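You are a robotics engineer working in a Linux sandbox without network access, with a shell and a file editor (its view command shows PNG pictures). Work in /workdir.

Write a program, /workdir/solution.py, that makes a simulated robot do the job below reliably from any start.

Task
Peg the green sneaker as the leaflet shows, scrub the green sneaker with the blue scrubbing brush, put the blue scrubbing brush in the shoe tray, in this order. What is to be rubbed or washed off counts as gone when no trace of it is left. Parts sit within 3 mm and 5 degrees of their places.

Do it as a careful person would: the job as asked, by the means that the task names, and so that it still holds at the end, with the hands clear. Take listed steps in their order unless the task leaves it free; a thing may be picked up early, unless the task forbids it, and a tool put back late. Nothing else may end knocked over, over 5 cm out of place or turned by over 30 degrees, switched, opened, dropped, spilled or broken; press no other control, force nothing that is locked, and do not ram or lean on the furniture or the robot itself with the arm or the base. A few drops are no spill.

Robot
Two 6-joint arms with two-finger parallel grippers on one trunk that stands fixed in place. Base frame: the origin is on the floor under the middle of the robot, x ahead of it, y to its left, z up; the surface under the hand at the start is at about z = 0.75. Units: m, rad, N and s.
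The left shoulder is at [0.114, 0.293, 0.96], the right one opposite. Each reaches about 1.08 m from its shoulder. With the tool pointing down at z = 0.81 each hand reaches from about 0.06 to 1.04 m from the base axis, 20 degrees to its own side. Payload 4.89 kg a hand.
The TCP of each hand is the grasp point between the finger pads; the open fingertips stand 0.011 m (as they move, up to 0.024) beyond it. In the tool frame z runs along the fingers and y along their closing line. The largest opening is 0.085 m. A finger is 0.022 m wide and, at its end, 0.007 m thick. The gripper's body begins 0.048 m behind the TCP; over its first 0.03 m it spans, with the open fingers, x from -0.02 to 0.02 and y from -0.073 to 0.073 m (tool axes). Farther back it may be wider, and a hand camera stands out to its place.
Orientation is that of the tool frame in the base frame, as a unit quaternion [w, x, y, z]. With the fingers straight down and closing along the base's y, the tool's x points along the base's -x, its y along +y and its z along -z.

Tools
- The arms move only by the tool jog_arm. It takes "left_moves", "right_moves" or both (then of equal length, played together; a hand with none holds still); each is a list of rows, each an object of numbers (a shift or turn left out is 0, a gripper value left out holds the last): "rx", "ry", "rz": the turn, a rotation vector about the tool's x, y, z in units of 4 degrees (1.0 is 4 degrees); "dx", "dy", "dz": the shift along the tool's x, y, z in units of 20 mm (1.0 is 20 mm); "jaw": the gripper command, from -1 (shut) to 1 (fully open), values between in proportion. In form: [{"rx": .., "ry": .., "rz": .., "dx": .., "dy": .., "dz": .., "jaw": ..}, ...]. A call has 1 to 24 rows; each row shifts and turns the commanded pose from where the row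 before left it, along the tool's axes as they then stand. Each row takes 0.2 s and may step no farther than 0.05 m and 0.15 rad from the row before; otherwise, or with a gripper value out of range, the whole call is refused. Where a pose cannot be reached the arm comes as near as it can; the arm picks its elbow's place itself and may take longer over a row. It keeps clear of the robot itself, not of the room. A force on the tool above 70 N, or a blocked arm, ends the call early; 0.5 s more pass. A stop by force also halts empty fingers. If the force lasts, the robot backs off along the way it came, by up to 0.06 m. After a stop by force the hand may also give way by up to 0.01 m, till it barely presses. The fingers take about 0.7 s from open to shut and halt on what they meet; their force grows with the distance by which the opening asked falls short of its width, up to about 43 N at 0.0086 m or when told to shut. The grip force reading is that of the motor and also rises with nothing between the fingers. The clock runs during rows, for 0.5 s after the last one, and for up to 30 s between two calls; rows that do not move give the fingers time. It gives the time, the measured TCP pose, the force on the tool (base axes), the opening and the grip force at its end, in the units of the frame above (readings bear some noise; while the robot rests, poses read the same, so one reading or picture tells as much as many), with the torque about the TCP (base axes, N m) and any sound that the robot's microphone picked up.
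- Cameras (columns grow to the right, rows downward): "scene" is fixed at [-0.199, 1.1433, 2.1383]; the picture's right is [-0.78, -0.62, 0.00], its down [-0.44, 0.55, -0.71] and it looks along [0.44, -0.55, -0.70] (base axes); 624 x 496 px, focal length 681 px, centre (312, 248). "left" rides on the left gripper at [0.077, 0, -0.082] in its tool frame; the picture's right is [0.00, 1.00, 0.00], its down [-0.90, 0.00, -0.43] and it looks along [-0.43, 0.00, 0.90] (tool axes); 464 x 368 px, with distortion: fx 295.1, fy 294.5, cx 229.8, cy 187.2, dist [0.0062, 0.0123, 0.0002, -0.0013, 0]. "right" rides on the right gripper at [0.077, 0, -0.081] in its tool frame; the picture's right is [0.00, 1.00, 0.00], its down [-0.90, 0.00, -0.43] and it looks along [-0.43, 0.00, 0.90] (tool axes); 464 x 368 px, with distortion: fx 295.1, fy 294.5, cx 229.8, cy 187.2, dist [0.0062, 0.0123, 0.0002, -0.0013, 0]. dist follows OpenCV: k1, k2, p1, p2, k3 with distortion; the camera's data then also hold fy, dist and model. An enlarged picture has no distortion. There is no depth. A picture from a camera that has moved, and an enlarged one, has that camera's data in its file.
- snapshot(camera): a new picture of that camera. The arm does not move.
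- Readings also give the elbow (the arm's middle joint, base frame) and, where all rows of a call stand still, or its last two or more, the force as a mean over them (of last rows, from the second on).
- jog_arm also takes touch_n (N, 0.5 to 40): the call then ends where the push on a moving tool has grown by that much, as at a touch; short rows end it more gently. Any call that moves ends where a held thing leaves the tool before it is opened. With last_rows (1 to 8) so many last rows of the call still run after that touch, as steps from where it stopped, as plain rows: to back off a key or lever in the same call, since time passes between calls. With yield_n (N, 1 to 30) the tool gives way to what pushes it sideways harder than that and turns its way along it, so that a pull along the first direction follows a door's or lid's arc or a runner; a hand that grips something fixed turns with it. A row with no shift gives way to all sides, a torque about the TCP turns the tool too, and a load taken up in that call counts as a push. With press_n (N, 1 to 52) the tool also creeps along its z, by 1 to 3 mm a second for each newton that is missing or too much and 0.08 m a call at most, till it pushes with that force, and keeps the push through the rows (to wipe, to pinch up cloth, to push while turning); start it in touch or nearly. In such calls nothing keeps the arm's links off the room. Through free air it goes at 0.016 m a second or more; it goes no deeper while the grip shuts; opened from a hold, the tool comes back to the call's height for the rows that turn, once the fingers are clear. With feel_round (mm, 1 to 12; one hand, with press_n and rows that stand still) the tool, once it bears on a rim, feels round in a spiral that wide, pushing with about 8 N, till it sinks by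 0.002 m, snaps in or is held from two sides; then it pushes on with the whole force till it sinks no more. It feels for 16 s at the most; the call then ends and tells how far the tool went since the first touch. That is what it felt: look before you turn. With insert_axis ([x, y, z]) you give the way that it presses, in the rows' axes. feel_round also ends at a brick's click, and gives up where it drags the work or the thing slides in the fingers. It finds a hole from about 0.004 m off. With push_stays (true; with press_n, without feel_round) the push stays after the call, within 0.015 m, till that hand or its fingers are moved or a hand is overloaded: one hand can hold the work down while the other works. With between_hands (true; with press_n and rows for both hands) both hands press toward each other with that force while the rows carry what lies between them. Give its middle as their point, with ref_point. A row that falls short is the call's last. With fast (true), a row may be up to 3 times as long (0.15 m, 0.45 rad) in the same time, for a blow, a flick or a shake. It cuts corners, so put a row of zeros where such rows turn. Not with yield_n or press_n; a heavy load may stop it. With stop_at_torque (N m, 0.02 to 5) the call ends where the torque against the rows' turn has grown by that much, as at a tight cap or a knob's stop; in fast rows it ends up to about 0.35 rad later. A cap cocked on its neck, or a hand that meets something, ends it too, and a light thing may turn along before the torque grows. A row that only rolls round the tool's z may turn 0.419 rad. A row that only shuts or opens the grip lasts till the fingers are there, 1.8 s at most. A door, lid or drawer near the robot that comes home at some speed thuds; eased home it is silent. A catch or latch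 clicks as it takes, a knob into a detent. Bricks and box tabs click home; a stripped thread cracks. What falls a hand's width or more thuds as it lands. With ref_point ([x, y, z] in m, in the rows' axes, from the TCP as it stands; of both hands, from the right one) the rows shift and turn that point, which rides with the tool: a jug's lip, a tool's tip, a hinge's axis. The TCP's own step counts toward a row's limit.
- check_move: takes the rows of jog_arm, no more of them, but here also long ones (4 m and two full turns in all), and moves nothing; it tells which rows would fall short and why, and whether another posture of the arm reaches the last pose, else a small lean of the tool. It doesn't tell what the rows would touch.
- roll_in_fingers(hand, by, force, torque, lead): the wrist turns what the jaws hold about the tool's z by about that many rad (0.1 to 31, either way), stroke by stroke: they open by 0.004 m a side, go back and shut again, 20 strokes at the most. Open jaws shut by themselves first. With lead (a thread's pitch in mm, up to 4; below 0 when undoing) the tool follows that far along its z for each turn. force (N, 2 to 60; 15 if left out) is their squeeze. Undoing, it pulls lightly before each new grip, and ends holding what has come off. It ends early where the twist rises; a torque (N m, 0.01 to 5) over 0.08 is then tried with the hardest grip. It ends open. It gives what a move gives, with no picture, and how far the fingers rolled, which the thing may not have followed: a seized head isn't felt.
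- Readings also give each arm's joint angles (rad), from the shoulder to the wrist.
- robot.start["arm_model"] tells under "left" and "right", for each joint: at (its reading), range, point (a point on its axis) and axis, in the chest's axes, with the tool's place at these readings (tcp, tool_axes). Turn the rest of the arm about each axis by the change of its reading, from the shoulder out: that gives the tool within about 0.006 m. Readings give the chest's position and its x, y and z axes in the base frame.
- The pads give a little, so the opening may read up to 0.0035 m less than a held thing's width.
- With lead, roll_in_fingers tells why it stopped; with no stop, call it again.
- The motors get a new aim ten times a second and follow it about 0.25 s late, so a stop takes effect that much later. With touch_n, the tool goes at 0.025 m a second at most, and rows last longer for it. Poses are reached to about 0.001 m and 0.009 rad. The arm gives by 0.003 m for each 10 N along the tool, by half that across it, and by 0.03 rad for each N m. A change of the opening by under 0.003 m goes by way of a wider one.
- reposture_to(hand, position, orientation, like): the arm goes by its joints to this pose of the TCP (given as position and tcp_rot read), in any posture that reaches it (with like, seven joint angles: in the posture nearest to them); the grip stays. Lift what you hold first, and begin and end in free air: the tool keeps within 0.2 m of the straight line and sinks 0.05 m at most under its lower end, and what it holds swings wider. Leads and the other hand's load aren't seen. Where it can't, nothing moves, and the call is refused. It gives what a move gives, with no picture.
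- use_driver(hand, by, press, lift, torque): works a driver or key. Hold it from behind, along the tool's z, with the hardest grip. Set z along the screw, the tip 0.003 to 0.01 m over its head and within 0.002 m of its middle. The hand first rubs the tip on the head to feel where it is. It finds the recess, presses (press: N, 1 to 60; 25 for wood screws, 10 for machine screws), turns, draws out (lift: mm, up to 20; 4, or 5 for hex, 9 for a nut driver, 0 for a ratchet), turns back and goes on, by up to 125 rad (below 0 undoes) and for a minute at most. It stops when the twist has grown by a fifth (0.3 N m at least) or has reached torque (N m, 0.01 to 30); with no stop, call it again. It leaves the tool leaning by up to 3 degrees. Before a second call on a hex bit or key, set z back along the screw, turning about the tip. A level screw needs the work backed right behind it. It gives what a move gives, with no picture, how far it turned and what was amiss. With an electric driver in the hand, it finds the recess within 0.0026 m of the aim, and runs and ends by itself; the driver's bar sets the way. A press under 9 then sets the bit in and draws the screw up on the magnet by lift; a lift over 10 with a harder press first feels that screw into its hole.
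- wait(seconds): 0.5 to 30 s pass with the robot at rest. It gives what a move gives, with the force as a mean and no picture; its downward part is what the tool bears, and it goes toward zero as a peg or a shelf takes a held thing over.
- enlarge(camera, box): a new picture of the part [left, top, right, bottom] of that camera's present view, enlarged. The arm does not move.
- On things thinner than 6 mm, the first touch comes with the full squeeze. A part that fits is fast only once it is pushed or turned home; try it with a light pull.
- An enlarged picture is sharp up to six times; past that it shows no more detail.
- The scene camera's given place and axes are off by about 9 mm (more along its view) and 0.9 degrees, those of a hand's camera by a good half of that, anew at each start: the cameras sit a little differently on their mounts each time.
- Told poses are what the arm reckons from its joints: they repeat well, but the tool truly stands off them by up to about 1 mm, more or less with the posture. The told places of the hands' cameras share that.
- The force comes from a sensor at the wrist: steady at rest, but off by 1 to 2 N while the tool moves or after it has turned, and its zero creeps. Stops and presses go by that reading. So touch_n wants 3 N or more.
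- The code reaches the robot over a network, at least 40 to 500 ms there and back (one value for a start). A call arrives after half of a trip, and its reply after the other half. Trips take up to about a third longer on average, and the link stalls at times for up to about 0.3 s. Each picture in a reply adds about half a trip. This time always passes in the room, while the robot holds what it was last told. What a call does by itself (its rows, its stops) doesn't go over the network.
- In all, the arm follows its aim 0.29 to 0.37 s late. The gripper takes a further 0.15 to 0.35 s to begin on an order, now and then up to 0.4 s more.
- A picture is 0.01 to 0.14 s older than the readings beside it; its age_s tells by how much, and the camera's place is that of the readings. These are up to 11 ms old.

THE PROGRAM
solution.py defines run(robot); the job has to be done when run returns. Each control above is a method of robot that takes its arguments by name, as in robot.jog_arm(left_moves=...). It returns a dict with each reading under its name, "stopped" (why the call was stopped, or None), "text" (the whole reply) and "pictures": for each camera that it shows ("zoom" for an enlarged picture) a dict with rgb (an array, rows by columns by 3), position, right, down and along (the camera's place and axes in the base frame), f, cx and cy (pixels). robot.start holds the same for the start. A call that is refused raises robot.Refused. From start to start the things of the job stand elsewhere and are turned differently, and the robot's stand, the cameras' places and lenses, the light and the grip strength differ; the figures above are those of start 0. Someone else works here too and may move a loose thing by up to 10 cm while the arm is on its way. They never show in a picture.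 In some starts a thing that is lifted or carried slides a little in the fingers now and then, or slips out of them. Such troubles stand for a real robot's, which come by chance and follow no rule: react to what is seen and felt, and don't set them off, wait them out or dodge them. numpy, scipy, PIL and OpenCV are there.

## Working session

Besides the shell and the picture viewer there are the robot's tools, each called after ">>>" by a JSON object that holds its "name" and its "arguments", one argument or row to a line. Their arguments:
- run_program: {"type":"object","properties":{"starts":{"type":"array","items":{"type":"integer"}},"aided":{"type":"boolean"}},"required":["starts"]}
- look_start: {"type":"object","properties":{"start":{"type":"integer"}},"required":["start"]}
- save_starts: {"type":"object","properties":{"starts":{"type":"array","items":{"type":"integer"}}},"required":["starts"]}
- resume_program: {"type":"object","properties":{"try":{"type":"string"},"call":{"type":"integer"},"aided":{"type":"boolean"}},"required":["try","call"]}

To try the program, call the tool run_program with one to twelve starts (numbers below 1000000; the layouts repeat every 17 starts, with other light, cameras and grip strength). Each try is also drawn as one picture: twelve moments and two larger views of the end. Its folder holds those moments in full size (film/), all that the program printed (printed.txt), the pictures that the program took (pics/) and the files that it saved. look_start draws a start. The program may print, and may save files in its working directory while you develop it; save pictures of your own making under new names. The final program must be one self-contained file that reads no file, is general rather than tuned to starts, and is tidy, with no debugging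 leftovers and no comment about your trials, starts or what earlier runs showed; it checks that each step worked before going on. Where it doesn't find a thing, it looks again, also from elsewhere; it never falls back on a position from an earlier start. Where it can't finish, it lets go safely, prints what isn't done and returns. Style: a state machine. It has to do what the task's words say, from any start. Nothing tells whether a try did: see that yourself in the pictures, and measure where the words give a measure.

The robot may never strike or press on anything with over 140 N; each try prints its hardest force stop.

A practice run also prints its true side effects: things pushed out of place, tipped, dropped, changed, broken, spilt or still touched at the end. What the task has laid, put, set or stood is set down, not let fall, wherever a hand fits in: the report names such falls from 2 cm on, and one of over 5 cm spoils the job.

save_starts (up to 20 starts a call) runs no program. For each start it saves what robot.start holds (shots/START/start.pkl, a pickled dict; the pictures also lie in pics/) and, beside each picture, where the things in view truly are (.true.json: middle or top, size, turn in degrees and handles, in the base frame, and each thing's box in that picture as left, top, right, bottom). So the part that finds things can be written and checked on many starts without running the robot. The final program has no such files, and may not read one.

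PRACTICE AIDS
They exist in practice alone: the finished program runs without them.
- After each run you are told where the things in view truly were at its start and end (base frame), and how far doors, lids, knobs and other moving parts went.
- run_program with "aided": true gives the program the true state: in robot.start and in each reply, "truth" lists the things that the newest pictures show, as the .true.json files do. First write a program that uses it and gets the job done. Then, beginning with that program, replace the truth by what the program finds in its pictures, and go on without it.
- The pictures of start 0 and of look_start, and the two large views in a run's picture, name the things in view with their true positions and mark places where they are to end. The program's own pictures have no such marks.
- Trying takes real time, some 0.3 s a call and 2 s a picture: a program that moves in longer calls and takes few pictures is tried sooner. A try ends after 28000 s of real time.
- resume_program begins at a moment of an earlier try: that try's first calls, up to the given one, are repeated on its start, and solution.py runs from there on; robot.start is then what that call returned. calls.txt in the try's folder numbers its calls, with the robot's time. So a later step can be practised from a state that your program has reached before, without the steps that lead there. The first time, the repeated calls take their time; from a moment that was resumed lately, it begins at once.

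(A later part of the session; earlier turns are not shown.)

View /tmp/m.png

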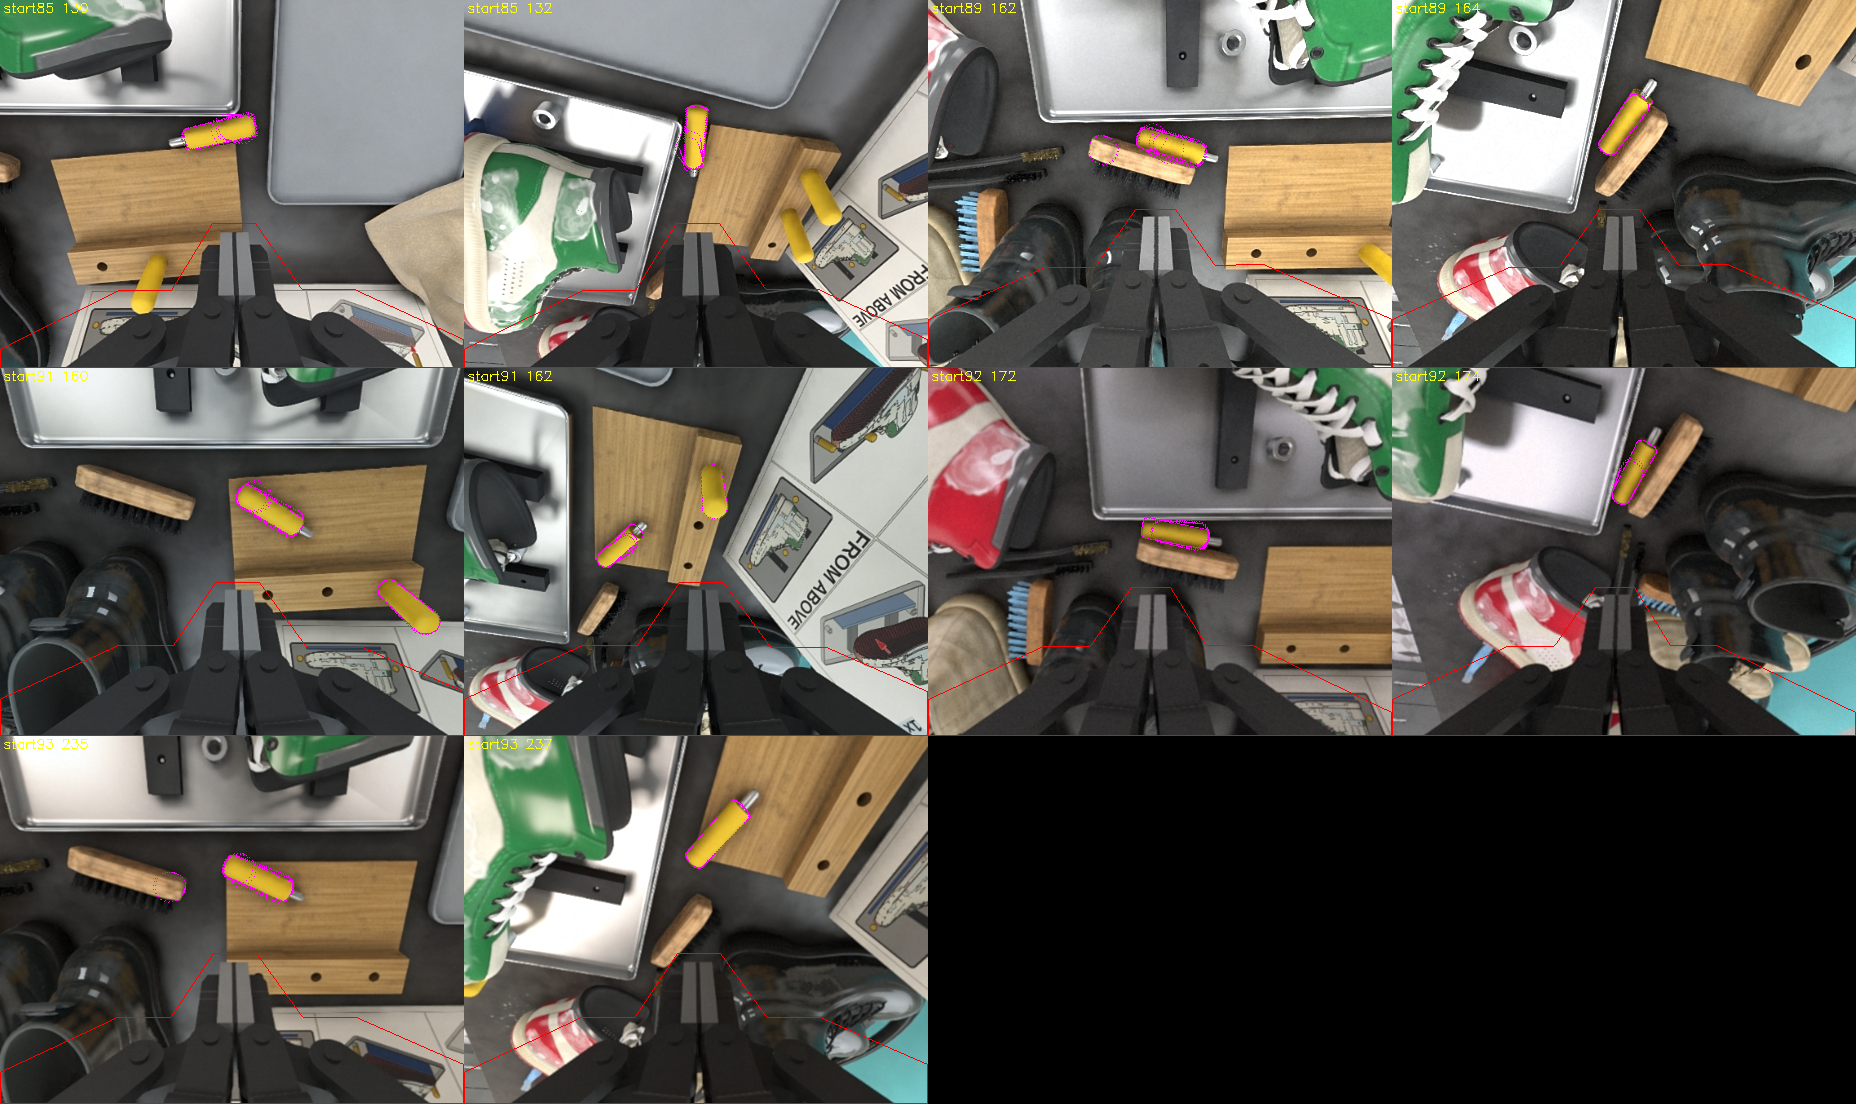

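```bash
cd /workdir/dev; wc -l src/*.py; cat src/a_head.py; cat src/e_job.py
```

```text
  103 src/a_head.py
  138 src/b_shapes.py
  252 src/c_vision.py
  190 src/d_hand.py
  619 src/e_job.py
 1302 total
"""Peg the green sneaker in its cradle, scrub it, and lay the brush in the shoe tray.

Lengths are in millimetres and angles in degrees; a pose is a 4 x 4 matrix in the base frame.
Things are found by fitting their outlines to the pictures of the two hand cameras.
"""
import contextlib
import itertools
from collections import Counter, namedtuple

import cv2
import numpy as np
from numpy.linalg import inv, norm
from scipy.optimize import least_squares
from scipy.spatial.transform import Rotation

TABLE = 750.0


# ---------------------------------------------------------------- poses

def frame(rotation, position):
    pose = np.eye(4)
    pose[:3, :3], pose[:3, 3] = rotation, position
    return pose


def shift(x=0.0, y=0.0, z=0.0):
    return frame(np.eye(3), (x, y, z))


def twist(step):
    """The pose of a shift step[:3] and a rotation vector step[3:]."""
    return frame(Rotation.from_rotvec(step[3:], degrees=True).as_matrix(), step[:3])


def untwist(pose):
    return np.r_[pose[:3, 3], Rotation.from_matrix(pose[:3, :3]).as_rotvec(degrees=True)]


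def turn(x=0.0, y=0.0, z=0.0):
    return twist(np.array([0, 0, 0, x, y, z], float))


def down(heading=0.0, lean=0.0, roll=0.0):
    """Fingers down and closing across the heading; a lean brings the wrist back."""
    return turn(z=heading) @ turn(x=roll) @ turn(y=180 - lean)


def spot(pose):
    return shift(*pose[:3, 3])


def level(pose, z):
    return shift(*pose[:2, 3], z) @ turn(z=yaw_of(pose))


def unrolled(pose, height):
    """The pose of a rod, whose axis lies at a height over its origin, with its roll taken out."""
    pitch = -np.degrees(np.arcsin(pose[2, 0]))
    return spot(pose @ shift(z=height)) @ turn(z=yaw_of(pose)) @ turn(y=pitch) @ shift(z=-height)


def yaw_of(pose):
    return np.degrees(np.arctan2(pose[1, 0], pose[0, 0]))


def tilt_of(pose):
    return np.degrees(np.arccos(np.clip(pose[2, 2], -1, 1)))


def wrap(angle, middle=0.0, period=360.0):
    return (angle - middle + period / 2) % period + middle - period / 2


def apply(pose, points):
    return np.asarray(points, float) @ pose[:3, :3].T + pose[:3, 3]


def apart(a, b):
    """The level distance between two poses."""
    return norm(a[:2, 3] - b[:2, 3])


def close_to(a, b, distance, angle, period=360.0):
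    return apart(a, b) < distance and abs(wrap(yaw_of(a) - yaw_of(b), 0, period)) < angle


def resample(path, step):
    """The rows of a path, with more between them wherever they lie over a step apart."""
    path = np.asarray(path, float)
    pieces = [np.linspace(a, b, int(norm(b - a) / step) + 1, endpoint=False) for a, b in zip(path, path[1:])]
    return np.concatenate([*pieces, path[-1:]])


def box(x, y, z):
    return np.array(list(itertools.product(x, y, z)), float)


def ring(x, y, z, radius, count=16):
    angle = np.linspace(0, 2 * np.pi, count + 1)
    return np.c_[x + radius * np.cos(angle), y + radius * np.sin(angle), np.full(count + 1, z)]


# ---------------------------------------------------------------- the job

# Where on the table to look first.
TRAY_AREA, CRADLE_AREA = shift(650, 420, 800), shift(610, 70, 760)
RACK_AREA, BRUSH_AREA = shift(820, 170, 770), shift(570, -420, 760)
SHOULDER = shift(114, 293, 960)
LEFT_HOME, RIGHT_HOME = shift(520, 330, 1080) @ down(), shift(430, -560, 1080) @ down()

# Viewpoints: place, distance, heading, lean, roll.
LEFT_TOUR = [(TRAY_AREA, 460, 0, -5), (TRAY_AREA, 300, 70, 10), (TRAY_AREA, 290, 0, 22),
             (TRAY_AREA, 300, -70, 10), (RACK_AREA, 300, -80, 0, 12), (RACK_AREA, 300, 0, 15),
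             (shift(700, 200, 760), 500, 0, -5)]
RIGHT_TOUR = [(BRUSH_AREA, 480, 0, 0), (BRUSH_AREA, 330, 60, 10), (BRUSH_AREA, 310, 0, 22),
              (BRUSH_AREA, 350, -60, 10), (BRUSH_AREA, 400, 0, -10)]
# Further looks for a thing that isn't seen: shift in x and y, distance as a multiple, heading, lean.
SWEEP = [(0, 0, 1, 0, -5), (-60, 0, 1.2, -30, 0), (0, -130, 1, 0, 0), (0, 130, 1, 0, 0),
         (100, 0, 1, 0, 8), (-130, 0, 1, 0, -10)]

# The leaflet's places in the cradle's frame.
BAR_PLACES = [shift(x, 0, 4) @ turn(z=90) for x in (51, -100)]
SNEAKER_PLACE = shift(0, -2.8, 22)
PEG_PLACES = {name: shift(x, y, SOCKET_TOP) for name, (x, y) in SOCKETS.items()}
BAR_REST = shift(-45, 10, 4) @ turn(z=90)      # where a bar can lie between the pins
BRUSH_REST = shift(330, -60)                   # where both hands reach the brush, beyond the cradle's end
# The way round the sneaker to each socket: a point to pass, the side from which to come, and the
# turn that keeps the wrist and the camera on that side.
PEG_ROUTES = {"heel": ((-185, 130), (-9, 0), 0), "toe": ((180, 65), (9, 0), 180), "lace": ((45, 125), (5, 8), 220)}

# The tool's pose in the frame of the thing that it holds.
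BAR_GRIP = shift(z=25) @ down()
SNEAKER_GRIP = shift(71, -44, 65) @ turn(x=2) @ down(-4)
SNEAKER_HELD = shift(71, -48.4, 71) @ turn(x=5, y=-1.4) @ down(-4)   # once it has settled between the pads
HANDLE_GRIP = shift(10, 0, 25) @ down(180)
HEAD_GRIP = shift(BRUSH_HEAD, 0, 27) @ down(180, 17) @ shift(z=-15)
HANDOVER = shift(20, -330, 1000) @ turn(x=110) @ down()   # its x counts from the cradle's

# A lane is a row of stations of the brush on the sneaker: x, y, height, lean toward the toe and
# toward the laces, and how far the head's middle lies heelward of the station. The brush rubs to and
# fro as it goes, and so many times more at the end. Strokes toward the toe would swing the sneaker's
# forefoot on its bar, so there the brush is only pulled, toward the heel.
Lane = namedtuple("Lane", "stations rubs", defaults=[0])
LANES = {
    "heel": [Lane([(-30, -42, 94, -12, 0, 0), (-55, -42, 89, -7, 0, 0), (-100, -42, 83, -10, 0, 0),
                   (-115, -44, 79, -17, 0, -3), (-128, -44, 74, -29, 0, -8)], 4)],
    "forefoot": 3 * [
        Lane([(119, -40, 93, 28, 3, -14), (119, -40, 93, 28, 3, 8), (105, -40, 99, 19, 3, 8),
              (85, -42, 104, 8, 2, 8), (60, -42, 108, 0, 1, 8), (35, -42, 106, -7, 1, 8), (5, -42, 101, -13, 0, 8)]),
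        Lane([(119, -37, 92, 28, 6, -14), (119, -37, 92, 28, 7, 8), (95, -31, 98, 12, 14, 8),
              (60, -28, 101, 2, 14, 8), (25, -22, 100, -5, 12, 8), (0, -12, 95, -5, 10, 8)])],
    "side": [Lane([(-5, -10, 94, -5, 10, 0), (-30, -8, 91, -5, 6, 0), (-70, -12, 88, -7, 2, 0)], 1)],
    "groove": [Lane([(-45, -22, 89, -7, -8, 0), (-95, -22, 82, -11, -8, 0), (-118, -22, 76, -20, -8, 0)], 7)],
    "collar": [Lane([(-75, 29, 87, -6, 0, 0), (-85, 30, 86, -8, 0, 0), (-105, 30, 80, -19, 0, 0),
                     (-120, 30, 74, -30, 0, 0), (-126, 29, 69, -38, 0, -2)], 4)]}
SCRUB_FORCE, STROKE = 3.0, 9.0

STEPS = ["pegging the sneaker", "scrubbing the sneaker", "putting the brush in the tray"]
# Where to go on after a setback that leaves the hands empty; other states are simply tried again.
EMPTY_HANDED = {
    "take_bar": "check_bars", "set_bar": "check_bars", "retrieve_bar": "check_bars",
    "check_sneaker": "retrieve_sneaker", "take_sneaker": "check_sneaker", "lay_sneaker": "retrieve_sneaker",
    "take_peg": "check_pegs", "set_peg": "check_pegs", "retrieve_peg": "check_pegs", "stand_peg": "retrieve_peg",
    **dict.fromkeys(["take_brush", "hand_over", "scrub", "inspect", "stow", "check_tray"], "retrieve_brush")}
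MOST_VISITS, MOST_SETBACKS = 12, 5   # of one state


def peg_grip(height, lean):
    """The grip whose fingertips lie on a peg's axis, at a height over its shoulder."""
    return shift(z=height) @ down(0, lean) @ shift(z=-24)


def facing(tool):
    """Of a grip and its half turn, the one that keeps the wrist near the middle of its range."""
    return tool if -135 < heading_of(tool) < 45 else tool @ turn(z=180)


class Job:
    """The state machine. Each state does one step, checks it and names the next state."""

    def __init__(self, robot):
        self.whereabouts = []                # the last entry is where to look for a thing that is lost
        self.left = Hand(robot, "left", LEFT_HOME, self.whereabouts)
        self.right = Hand(robot, "right", RIGHT_HOME, self.whereabouts)
        self.troubles = (Setback, robot.Refused)
        # The last known poses of the things.
        self.cradle, self.sneaker, self.tray = CRADLE_AREA, TRAY_AREA, TRAY_AREA
        self.bar, self.peg, self.brush = RACK_AREA, RACK_AREA, BRUSH_AREA
        self.rack = RACK_AREA                # where the last peg was taken from
        self.spares = []                     # the bars or pegs that were left in the rack
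        self.grip = None                     # the tool's pose in the frame of what it holds
        self.filled, self.place = [], None   # the places done and the one in work
        self.taken = 0                       # how many of the places should be done by now
        self.allowance = np.zeros(2)         # for the sneaker's shift as it is set down
        self.lanes = sum(LANES.values(), [])
        self.undone = list(STEPS)
        self.visits, self.setbacks = Counter(), Counter()

    # -------- finding and seating

    def find(self, hand, shape, near, distance, span=150, wanted=lambda pose: True, count=5):
        """Look, from one viewpoint after another, for things of a shape. Returns them and the view."""
        for x, y, farther, heading, lean in SWEEP:
            target = shift(x, y) @ near
            view = hand.look_at(target, distance * farther, heading, lean)
            found = [pose for pose in detect(view, shape, target, span, count) if wanted(pose)]
            if found:
                return found, view
        raise Setback("what was looked for wasn't seen")

    def find_fallen(self, hand, shapes, distance):
        """Look from two sides for a thing that may lie askew. Returns its shape, its pose and the views."""
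        near = self.whereabouts[-1]
        for x, y, farther, heading, lean in SWEEP:
            target = shift(x, y) @ at_height(near, TABLE + 20)
            view = hand.look_at(target, distance * farther, heading, lean)
            roughs = [rough for rough in detect_askew(view, shapes, target, 150) if self.is_astray(rough[1])]
            if roughs:
                views = [view, hand.look_at(roughs[0][1], distance, heading - 75, 15)]
                fits = [(shape, *fit(views, shape, pose, ASKEW, 12)) for shape, pose in roughs[:8]]
                fits = [(share - apart(pose, near) / 400, shape, pose) for shape, pose, share in fits
                        if share >= shape.need and self.is_astray(pose) and abs(pose[2, 0]) < 0.75
                        and pose[2, 3] > TABLE - (24 if shape is BRUSH_DOWN else 6)]
                if fits:
                    return *max(fits, key=lambda entry: entry[0])[1:], views
        raise Setback("what has fallen wasn't seen")

    def find_cradle(self):
        (self.cradle, *_), view = self.find(self.left, CRADLE, self.cradle, 350)
        return view

    def find_tray(self):
        (self.tray, *_), view = self.find(self.left, TRAY, at_height(self.tray, 760), 400)
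        return view

    def is_loose(self, pose):
        return all(apart(pose, self.cradle @ place) > 12 for place in self.filled)

    def is_astray(self, pose):
        """Whether a pose is neither that of a part in its place nor that of the fence."""
        x, y = (inv(self.cradle) @ pose)[:2, 3]
        on_fence = abs(x) < 134 and abs(y + 95) < 12
        return self.is_loose(pose) and not on_fence and all(apart(pose, spare) > 12 for spare in self.spares)

    def take_fallen(self, state, body, grips, least, most):
        """Of some grips and openings in the order of their merit, use one with room; at each try another."""
        hand = self.left
        pins = np.concatenate([apply(place, box((-55, 55), (0,), (12,))) for place in BAR_PLACES])
        lines = [line for line, _ in CRADLE.lines[:4]] + [FENCE[[3, 7]], *pins[:, None]]
        lines += [ring(x, y, SOCKET_TOP, 11) for x, y in SOCKETS.values()]
        lines += [apply(pose, body) for pose in self.filled + [inv(self.cradle) @ spare for spare in self.spares]]
        if close_to(self.sneaker, self.cradle, 20, 20):
            lines += [apply(SNEAKER_PLACE, line) for line in [SNEAKER_OUTLINE, *(line for line, _ in SNEAKER_LINES)]]
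        points = apply(self.cradle, np.concatenate([resample(line, 5) for line in lines]))
        grip, opening = sorted(grips, key=lambda entry: -min(room(*entry, points), 3))[self.setbacks[state] % 4]
        hand.open(opening)
        hand.travel(shift(z=60) @ grip)
        hand.take(grip, 60, least, most, short=7)

    def hover_over(self, hand, shape, pose, grip_for, height, opening):
        """Bring the open hand over a thing and see it there once more. Returns its pose."""
        hand.open(opening)
        hand.travel(shift(z=height) @ grip_for(pose))
        seen, share = fit([hand.look()], shape, pose)
        if share < shape.need or not close_to(seen, pose, 8, 10):
            raise Setback("the thing is no longer where it was seen")
        return seen

    def in_hand(self, shape, slack, slides=(0,), sinks=(0,), in_view=0.3):
        """See how the thing lies in the left hand's fingers, in which it may have slid or swung."""
        view, best, most = self.left.look(), None, 0.0
        for pitch in (0, -8, 8, -16, 16, -24, 24):
            for slide, sink in itertools.product(slides, sinks):
                start = view.tool @ turn(y=pitch) @ inv(self.grip) @ shift(slide, 0, -sink)
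                pose, share = fit([view], shape, start, slack, 5.0, in_view, spot(self.grip))
                if share > most + 0.03:
                    best, most = pose, share
            if most > 0.75:
                break
        if most < 0.45:
            raise Setback("what the hand holds isn't seen in it")
        self.grip = inv(best) @ view.tool
        return best

    def seat(self, goal, depth):
        """Lower a part, which goes on by a depth, and push it home."""
        hand = self.left
        above = shift(z=depth + 9) @ goal
        downward = {"insert_axis": (-goal[2, :3]).tolist()}
        hand.move(above, step=10)
        hand.touch(shift(z=-8) @ goal, 5)
        if depth / 2 < hand.pose[2, 3] - goal[2, 3] < depth + 6:
            hand.press([{}] * 4, 12, feel_round=4, **downward)
        if hand.pose[2, 3] - goal[2, 3] > depth / 2:
            hand.move(above, step=10)
            raise Setback("the part doesn't go home")
        hand.press([{}] * 6, 12, **downward)

    # -------- states: the bars

    def survey(self):
        self.right.park()
        self.left.calibrate(LEFT_TOUR)
        self.find_cradle()
        self.left.correct_height(self.cradle[2, 3] - TABLE)
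        return "check_bars"

    def check_bars(self):
        view = self.find_cradle()
        self.filled, self.place = [], None
        for place in BAR_PLACES[::-1]:
            pose, share = fit([view], BAR, self.cradle @ place)
            if share >= BAR.need and close_to(pose, self.cradle @ place, 2.5, 2):
< truncated lines 322-421 >
...(place @ self.grip) - heading_of(hand.aim)
            way += [level(self.sneaker, TABLE + 85) @ turn(z=np.copysign(angle, swing))
                    for angle in range(0, int(abs(swing)) + 1, 100)]
            if not close_to(self.sneaker, place, 80, 30):
                way.append(place @ shift(-150, 14, 66))
            way += [place @ shift(0, 12, 60), place @ shift(0, 4, 20)]
        for self.sneaker in way:
            hand.move(self.sneaker @ self.grip, step=22 if self.sneaker[2, 3] > TABLE + 60 else 9)
            self.in_hand(SNEAKER, (2.5, 1.5, 4, 2, 12, 3), in_view=0.07)
        self.sneaker = place
        hand.move(place @ shift(z=10) @ self.grip, step=8)
        if hand.touch(shift(z=-8) @ place @ self.grip, 7) > 16:
            raise Setback("the sneaker met something over the bars")
        hand.release(OPEN, 60)
        return "check_sneaker"

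    # -------- states: the pegs

    def check_pegs(self):
        view = self.left.look_at(self.cradle @ shift(z=60), 330, -10, 15)
        self.filled, self.place = [], None
        for name, place in reversed(PEG_PLACES.items()):
            pose, share = fit([view], PEG, self.cradle @ place, (5, 5, 5, 2, 2, 0.01), in_view=0.2)
            if share >= 0.35 and norm((pose - self.cradle @ place)[:3, 3]) < 4:
                self.filled.append(place)
            else:
                self.place = name
        if self.place is not None:
            return "retrieve_peg" if len(self.filled) < self.taken else "take_peg"
        self.mark_done(STEPS[0])
        return "take_brush" if STEPS[2] in self.undone else "done"

    def take_peg(self):
        hand = self.left
        pegs, _ = self.find(hand, PEG, RACK_AREA @ shift(50), 330, 180, wanted=self.is_loose, count=6)
        *self.spares, peg = sorted(pegs, key=lambda pose: apart(pose, SHOULDER))
        heading = turn(z=np.degrees(np.arctan2(*(peg - SHOULDER)[1::-1, 3])))
        for lean in (8, 14, 20, 26):
            self.grip = peg_grip(46 if self.place == "lace" else 34, lean)
            if hand.reaches(*(shift(15, 0, z) @ spot(peg) @ heading @ self.grip for z in (55, 0))):
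                break

        def grip_for(pose):
            return shift(*pose[:2, 3], PEG.base) @ heading @ self.grip

        hand.take(grip_for(self.hover_over(hand, PEG, peg, grip_for, 68, 36)), 42, 18, 25)
        self.rack, self.taken = hand.aim @ inv(self.grip), len(self.filled) + 1
        hand.move(shift(z=26) @ hand.aim, step=8)
        hand.move(shift(-50, 0, 22) @ hand.aim, step=25)
        return "set_peg"

    def set_peg(self):
        """Carry the peg low, round the sneaker, to its socket."""
        hand, (by, aside, side) = self.left, PEG_ROUTES[self.place]
        place = self.cradle @ PEG_PLACES[self.place] @ turn(z=side)
        beside = self.cradle @ shift(*aside, 48) @ inv(self.cradle) @ place
        if apart(hand.aim, place) > 40:
            passing = spot(self.cradle @ shift(*by, SOCKET_TOP + 48)) @ turn(z=yaw_of(self.rack))
            hand.move(passing @ self.grip, step=30)
        hand.move(beside @ self.grip, step=30)
        self.peg_in_hand()
        hand.move(beside @ self.grip, step=10)
        self.seat(place @ self.grip, 18.5)
        if apart(self.peg_in_hand(), place) > 5:
            hand.move(shift(z=40) @ hand.aim, step=8)
            self.find_cradle()
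            raise Setback("the peg is beside its socket")
        hand.release(30, 75)
        return "check_pegs"

    def retrieve_peg(self):
        """Take up a fallen peg. Unless it stands on its pin, lay it in the tray, pin away from the robot."""
        hand = self.left
        shape, peg, views = self.find_fallen(hand, (PEG, LYING_PEG), 300)
        if shape is PEG:
            self.grip = peg_grip(46, 8)
            grips = [(peg @ turn(z=heading) @ self.grip, 34) for heading in (0, -45, 45, -90, 90)]
            self.take_fallen("retrieve_peg", PEG_BODY, grips, 18, 25)
            hand.move(shift(z=48) @ hand.aim, step=10)
            return "set_peg"
        self.find_tray()
        rest = shift(*self.tray[:2, 3], TABLE + 4) @ turn(z=-45)
        peg = unrolled(peg, 11)
        peg = max(peg, peg @ turn(z=180), key=lambda pose: pin_contrast(views, pose))
        if close_to(peg, rest, 50, 12):
            self.peg = level(peg, TABLE + 4)
            return "stand_peg"
        # Against a wall it can only be gripped by its ends, beside the pin.
        across = [(shift(x, 0, 26.5) @ down(), 36) for x in (0, -14, 14, -26, 26)]
        by_ends = [(shift(z=11) @ turn(x=20 * side) @ shift(0, 17.5 * side, 11) @ down(90), 80) for side in (1, -1)]
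        grips = [(facing(peg @ grip), opening) for grip, opening in across[:1] + by_ends + across[1:]]
        grips += [(grip @ turn(z=180), opening) for grip, opening in grips if abs(heading_of(grip)) > 35]
        self.take_fallen("retrieve_peg", PEG_BODY, grips, 18, 74)
        hand.set_down(rest @ inv(peg) @ hand.aim, 935)
        return "retrieve_peg"

    def stand_peg(self):
        """Grip the lying peg aslant; half a turn of the wrist stands it up, to go back into the rack."""
        hand, self.grip = self.left, peg_grip(32, 45)

        def grip_for(pose):
            return level(pose, TABLE + 4) @ PEG_LYING_DOWN @ turn(z=180) @ self.grip

        hand.take(grip_for(self.hover_over(hand, LYING_PEG, self.peg, grip_for, 60, 40)), 25, 18, 25)
        hand.move(shift(z=90) @ hand.aim, step=15)
        hand.move(hand.aim @ turn(z=90), hand.aim @ turn(z=180), step=30)
        hand.travel(shift(-45, 0, 48) @ self.rack @ self.grip, 890, step=25)
        self.peg_in_hand()
        self.seat(self.rack @ self.grip, 18.5)
        hand.open(34)
        hand.move(hand.aim @ shift(z=-50), step=15)
        self.taken = len(self.filled)
        return "take_peg"

    def peg_in_hand(self):
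        return self.in_hand(PEG, (1.5, 0.7, 12, 0.7, 1.5, 0.01), sinks=(0, 8, 16))

    # -------- states: the brush

    def take_brush(self):
        """The right hand takes the brush, which lies with its bristles up, by the handle."""
        hand = self.right
        self.whereabouts.append(self.brush)
        self.find_tray()
        if not hand.calibrated:
            hand.calibrate(RIGHT_TOUR)
        (brush, *_), _ = self.find(hand, BRUSH_UP, self.brush, 360, 200)
        brush = self.hover_over(hand, BRUSH_UP, brush, lambda pose: level(pose, TABLE) @ HANDLE_GRIP, 110, 45)
        self.brush = level(brush, TABLE)
        hand.take(self.brush @ HANDLE_GRIP, 35, 14, 27)
        return "hand_over"

    def hand_over(self):
        """The right hand turns the brush over and the left takes it by the head."""
        left, right = self.left, self.right
        meeting = shift(self.cradle[0, 3]) @ HANDOVER
        if right.aim[2, 3] < CLEAR:
            right.move(shift(z=40) @ right.aim, step=15)
            right.travel(spot(meeting) @ down(), step=30)
        right.move(meeting, step=35)
        brush = right.aim @ inv(HANDLE_GRIP) @ FLIP
        left.open(70)
        left.move(shift(600, 0, 1100) @ down(), brush @ HEAD_GRIP @ shift(z=-100))
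        view = left.look()
        starts = [brush @ shift(10, 0, 24) @ turn(y=pitch) @ shift(slide - 10, 0, -24)
                  for slide in (0, -12, 12) for pitch in (0, -12, 12)]
        brush, share = max((fit([view], BRUSH_DOWN, start, (10, 3, 2, 3, 6, 2)) for start in starts),
                           key=lambda entry: entry[1])
        if share < 0.5:
            raise Setback("the brush isn't seen in the right hand")
        left.move(brush @ HEAD_GRIP @ shift(z=-30), step=20)
        if left.touch(brush @ HEAD_GRIP, 4) > 5:
            raise Setback("the fingers met something before the brush")
        left.grip(42, 52)
        self.grip, left.put_back_at = HEAD_GRIP, self.place_in_tray() @ HEAD_GRIP
        right.open(50)
        right.move(right.aim @ shift(z=-70), step=25)
        left.move(shift(600, -50, 1030) @ down(), step=30)
        right.park()
        return "scrub"

    def retrieve_brush(self):
        """Take up a fallen brush; if the hand that needs it can't reach it, lay it where both can."""
        self.right.park()
        self.left.park()
        finder = self.left if self.whereabouts[-1][1, 3] > self.cradle[1, 3] - 200 else self.right
        shape, brush, views = self.find_fallen(finder, (BRUSH_UP, BRUSH_DOWN), 380)
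        if shape is BRUSH_DOWN:
            brush = brush @ shift(z=18)
        up = bristles_up(views, brush)
        hand, grip = (self.right, brush @ HANDLE_GRIP) if up else (self.left, brush @ shift(z=-18) @ HEAD_GRIP)
        if hand is not finder:
            finder.park()
        if not hand.reaches(*hand.way_to(grip)):
            grip = facing(brush @ HANDLE_GRIP)
            finder.open(45)
            finder.travel(shift(z=80) @ grip)
            finder.take(grip, 35, 14, 27, short=8)
            finder.set_down(self.cradle @ BRUSH_REST @ shift(z=0 if up else 16) @ inv(brush) @ finder.aim)
            return "retrieve_brush"
        hand.open(45 if up else 70)
        hand.travel(shift(z=80) @ grip)
        hand.take(grip, 35, *((14, 27) if up else (42, 52)), short=8)
        if up:
            return "hand_over"
        self.grip, hand.put_back_at = HEAD_GRIP, self.place_in_tray() @ HEAD_GRIP
        return "scrub" if STEPS[1] in self.undone else "stow"

    def scrub(self):
        hand = self.left
        while self.lanes:
            stations, rubs = self.lanes[0]
            hand.travel(self.on_sneaker(stations[0], lift=25), 935, step=35, within=15)
            self.brush_in_hand()
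            hand.move(self.on_sneaker(stations[0], lift=9), step=15)
            if hand.touch(self.on_sneaker(stations[0], lift=-14), 3, 3) < 1:
                raise Setback("the bristles met nothing")
            if rubs:
                stops = [stations[0]] * 4 + list(resample(stations, 3)) + [stations[-1]] * 4 * rubs
                poses = list(map(self.on_sneaker, stops, itertools.cycle((0, STROKE, 0, -STROKE))))
            else:
                poses = [self.on_sneaker(stop) for stop in [stations[0], *resample(stations, 13)]]
            stopped = hand.press(rows_along(poses, 45, 8), SCRUB_FORCE)
            hand.move(hand.aim @ shift(z=-25), step=20)
            if stopped:
                raise Setback(stopped)
            self.lanes.pop(0)
        return "inspect"

    def inspect(self):
        """Look at both ends of the sneaker, past the brush's handle, for what is left of the suds."""
        hand, heading = self.left, yaw_of(self.sneaker) + 90
        views = []
        for (x, y, aside), roll in itertools.product(((-85, -3, -80), (70, -25, 80)), (-18, 15)):
            target = self.sneaker @ shift(x, y, 85)
            hand.travel(hand.viewpoint(target, 240, heading, 0, roll) @ shift(y=aside))
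            views.append(hand.look_closely(target))
        sneaker, share = fit(views, SNEAKER, self.sneaker, in_view=0.2)
        if share < SNEAKER.need:
            raise Setback("the sneaker is no longer where it was")
        self.sneaker = sneaker
        self.lanes = [lane for name, suds in suds_left(views, sneaker).items() if suds > 1 for lane in LANES[name]]
        if not self.lanes:
            self.mark_done(STEPS[1])
        elif self.visits["inspect"] > 3:
            self.lanes = []
        return "scrub" if self.lanes else "stow"

    def stow(self):
        """Lay the brush in the middle of the tray."""
        self.find_tray()
        hand, place = self.left, self.place_in_tray()
        hand.travel(shift(z=50) @ place @ self.grip, step=30)
        self.brush_in_hand()
        hand.set_down(place @ self.grip, 0)
        return "check_tray"

    def check_tray(self):
        view, place = self.find_tray(), self.place_in_tray()
        brush = next(iter(detect(view, BRUSH_DOWN, place, 100)), None)
        if brush is None or not close_to(brush, place, 35, 20):
            raise Setback("the brush isn't seen in the tray")
        self.mark_done(STEPS[2])
        return "check_sneaker"

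    def on_sneaker(self, station, stroke=0.0, lift=0.0):
        """The tool's pose that puts the bristles on a station. The brush is let settle by a few degrees."""
        x, y, z, toeward, laceward, off = station
        head = level(self.sneaker, TABLE + 22) @ shift(x, y, z) @ turn(y=toeward) @ turn(x=-laceward) @ turn(z=-90)
        settled = turn(y=-np.clip(untwist(inv(HEAD_GRIP) @ self.grip)[4], -8, 8))
        return head @ shift(-BRUSH_HEAD, -stroke - off, lift) @ self.grip @ settled

    def brush_in_hand(self):
        return self.in_hand(BRUSH_DOWN, (8, 1, 3, 2, 6, 3), (0, -8, 8, -16, 16), (0, 6))

    def place_in_tray(self):
        return shift(*self.tray[:2, 3], TABLE + 4) @ turn(z=wrap(yaw_of(self.tray), 180, 180))

    # -------- running

    def mark_done(self, step):
        self.undone = [other for other in self.undone if other != step]

    def put_back(self):
        """Set down whatever the hands hold where it is safe."""
        for hand in (self.right, self.left):
            if hand.holding:
                with contextlib.suppress(*self.troubles):
                    hand.set_down(hand.put_back_at)
                self.taken = len(self.filled)

    def recover(self, state):
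        """After a setback: try again with what is held, then put it back; lift empty hands clear."""
        for hand in (self.right, self.left):
            with contextlib.suppress(*self.troubles):
                hand.jog([{}])
        if state.startswith(("take", "retrieve", "stand")) or self.setbacks[state] % 2 == 0:
            self.put_back()
        if self.left.holding or self.right.holding:
            return "scrub" if state == "hand_over" and self.left.holding else state
        for hand in (self.right, self.left):
            if hand.pose[2, 3] < CLEAR:
                with contextlib.suppress(*self.troubles):
                    hand.move(shift(z=40) @ hand.aim, step=15)
        return EMPTY_HANDED.get(state, state)

    def run(self):
        state = "survey"
        while state != "done" and self.visits[state] < MOST_VISITS and self.setbacks[state] < MOST_SETBACKS:
            self.visits[state] += 1
            try:
                state = getattr(self, state)()
            except self.troubles as trouble:
                print(f"Setback in {state}: {trouble}")
                self.setbacks[state] += 1
                state = self.recover(state)
        self.put_back()
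        for hand in (self.left, self.right):
            with contextlib.suppress(*self.troubles):
                if hand.holding:
                    hand.lower(at_height(hand.aim, TABLE))
                hand.travel(hand.first_pose, within=np.inf)
        if state != "done" and not self.undone:
            self.undone = STEPS[:1]
        print("Not done: " + "; ".join(self.undone) if self.undone else "The job is done.")


def run(robot):
    Job(robot).run()
```

```bash
cd /workdir/dev; sed -n 212,325p src/e_job.py
```

```text
                self.filled.append(place)
            else:
                self.place = place
        if self.place is None:
            self.filled, self.taken = [], 0
            return "check_sneaker"
        return "retrieve_bar" if len(self.filled) < self.taken else "take_bar"

    def take_bar(self):
        """Grip a bar by its middle; one that lies too near the pegs for that is first drawn out."""
        hand = self.left
        bars, view = self.find(hand, BAR, self.bar, 320, wanted=self.is_loose)
        bar, *self.spares = sorted(bars, key=lambda pose: pose[0, 3])
        pegs = [(inv(bar) @ peg)[:2, 3] for peg in detect(view, PEG, bar, 130, 6)]
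        beside = sorted((peg for peg in pegs if abs(peg[0]) < 100 and abs(peg[1]) < 72), key=norm)
        offset = np.eye(4)
        if beside:
            along, away = beside[0][0], -np.sign(beside[0][1])
            offset = shift(along - np.copysign(32.5, along), 2.5 * away, 11)
        bar = self.hover_over(hand, BAR, bar, lambda pose: facing(pose @ offset @ BAR_GRIP), 75, 40)
        bar = level(bar, BAR.base)
        hand.take(facing(bar @ offset @ BAR_GRIP), 40, 26, 33, short=2.5)
        self.grip, self.taken, self.bar = inv(bar) @ hand.aim, len(self.filled) + 1, RACK_AREA
        if beside:
            hand.move(bar @ shift(0, 40 * away, 4) @ self.grip, step=8)
            hand.touch(shift(z=-5) @ hand.aim)
            hand.release(44)
            self.taken = len(self.filled)
            return "take_bar"
        self.grip = BAR_GRIP
        hand.move(shift(z=20) @ hand.aim, step=10)
        return "set_bar"

    def set_bar(self):
        hand, place = self.left, self.cradle @ self.place
        hand.travel(place @ shift(4, 0, 43) @ self.grip, 822, step=30)
        self.in_hand(BAR, (10, 1, 4, 1, 6, 1), (0, -8, 8), (0, 6))
        self.seat(place @ self.grip, 12)
        hand.release(44)
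        return "check_bars"

    def retrieve_bar(self):
        """Lay a fallen bar on the cradle's floor, unless it is back in the rack; tip it if it is on its edge."""
        hand, rest = self.left, self.cradle @ BAR_REST
        shape, bar, _ = self.find_fallen(hand, (BAR, BAR_ON_EDGE), 330)
        if shape is BAR and bar[2, 3] < TABLE + 7 and (inv(self.cradle) @ bar)[1, 3] > 140:
            self.bar, self.taken = bar, len(self.filled)
            return "take_bar"
        bar = facing(unrolled(bar, 9 if shape is BAR else 15) @ down()) @ inv(down())
        grips = [(bar @ shift(x) @ BAR_GRIP, 46) for x in (0, -22, 22, -44, 44)]
        self.take_fallen("retrieve_bar", BAR_BODY, grips, 15, 37)
        self.grip, on_edge = inv(bar) @ hand.aim, hand.gap < 24
        hand.set_down(rest @ self.grip, 860)
        if on_edge:
            hand.open(44)
            hand.move(at_height(hand.aim, TABLE + 50), step=10)
            hand.touch(hand.aim @ shift(y=-34), 10)
            hand.move(shift(z=30) @ hand.aim, step=15)
        self.bar, self.taken = rest, len(self.filled)
        return "take_bar"

    # -------- states: the sneaker

    def check_sneaker(self):
        """See whether the sneaker lies on the bars as the leaflet shows."""
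        on_bars, expected = apart(self.sneaker, self.cradle) < 60, inv(self.cradle) @ self.sneaker
        shape = SNEAKER._replace(base=TABLE + 22) if on_bars else SNEAKER
        self.whereabouts.append(self.sneaker)
        (self.sneaker, *_), view = self.find(self.left, shape, at_height(self.sneaker, 830), 320, 180)
        if on_bars:
            self.cradle = next(iter(detect(view, CRADLE, self.cradle, 120)), self.cradle)
        seen = inv(self.cradle) @ self.sneaker
        leeway = min(1.2 + 0.2 * self.visits["lay_sneaker"], 2.2) if self.lanes else 2.6
        if close_to(seen, SNEAKER_PLACE, leeway, 1.2 * leeway):
            return "check_pegs"
        if on_bars and apart(seen, expected) < 6:
            self.allowance = (self.allowance - (seen - expected)[:2, 3]) / 2
        return "take_sneaker"

    def retrieve_sneaker(self):
        self.filled = []
        _, self.sneaker, _ = self.find_fallen(self.left, (SNEAKER,), 400)
        return "take_sneaker"

    def take_sneaker(self):
        """Grip the forefoot, the only part that fits between the fingers."""
        hand = self.left
        seen = self.hover_over(hand, SNEAKER, self.sneaker, lambda pose: pose @ SNEAKER_GRIP, 110, OPEN)
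        if apart(seen, self.sneaker) > 4:
            self.sneaker = seen
        hand.take(self.sneaker @ SNEAKER_GRIP, 60, 62, 80, short=8)
        self.grip = SNEAKER_HELD
        return "lay_sneaker"

    def lay_sneaker(self):
        """Swing the sneaker in line with the cradle, bring it in clear of the fence, and set it down."""
        hand, place = self.left, self.cradle @ SNEAKER_PLACE @ shift(*self.allowance)
        way = [shift(z=12) @ self.sneaker]
        if not close_to(self.sneaker, place, 10, 5):
            swing = heading_of(place @ self.grip) - heading_of(hand.aim)
            way += [level(self.sneaker, TABLE + 85) @ turn(z=np.copysign(angle, swing))
                    for angle in range(0, int(abs(swing)) + 1, 100)]
            if not close_to(self.sneaker, place, 80, 30):
                way.append(place @ shift(-150, 14, 66))
            way += [place @ shift(0, 12, 60), place @ shift(0, 4, 20)]
        for self.sneaker in way:
            hand.move(self.sneaker @ self.grip, step=22 if self.sneaker[2, 3] > TABLE + 60 else 9)
            self.in_hand(SNEAKER, (2.5, 1.5, 4, 2, 12, 3), in_view=0.07)
        self.sneaker = place
        hand.move(place @ shift(z=10) @ self.grip, step=8)
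        if hand.touch(shift(z=-8) @ place @ self.grip, 7) > 16:
            raise Setback("the sneaker met something over the bars")
        hand.release(OPEN, 60)
        return "check_sneaker"
```

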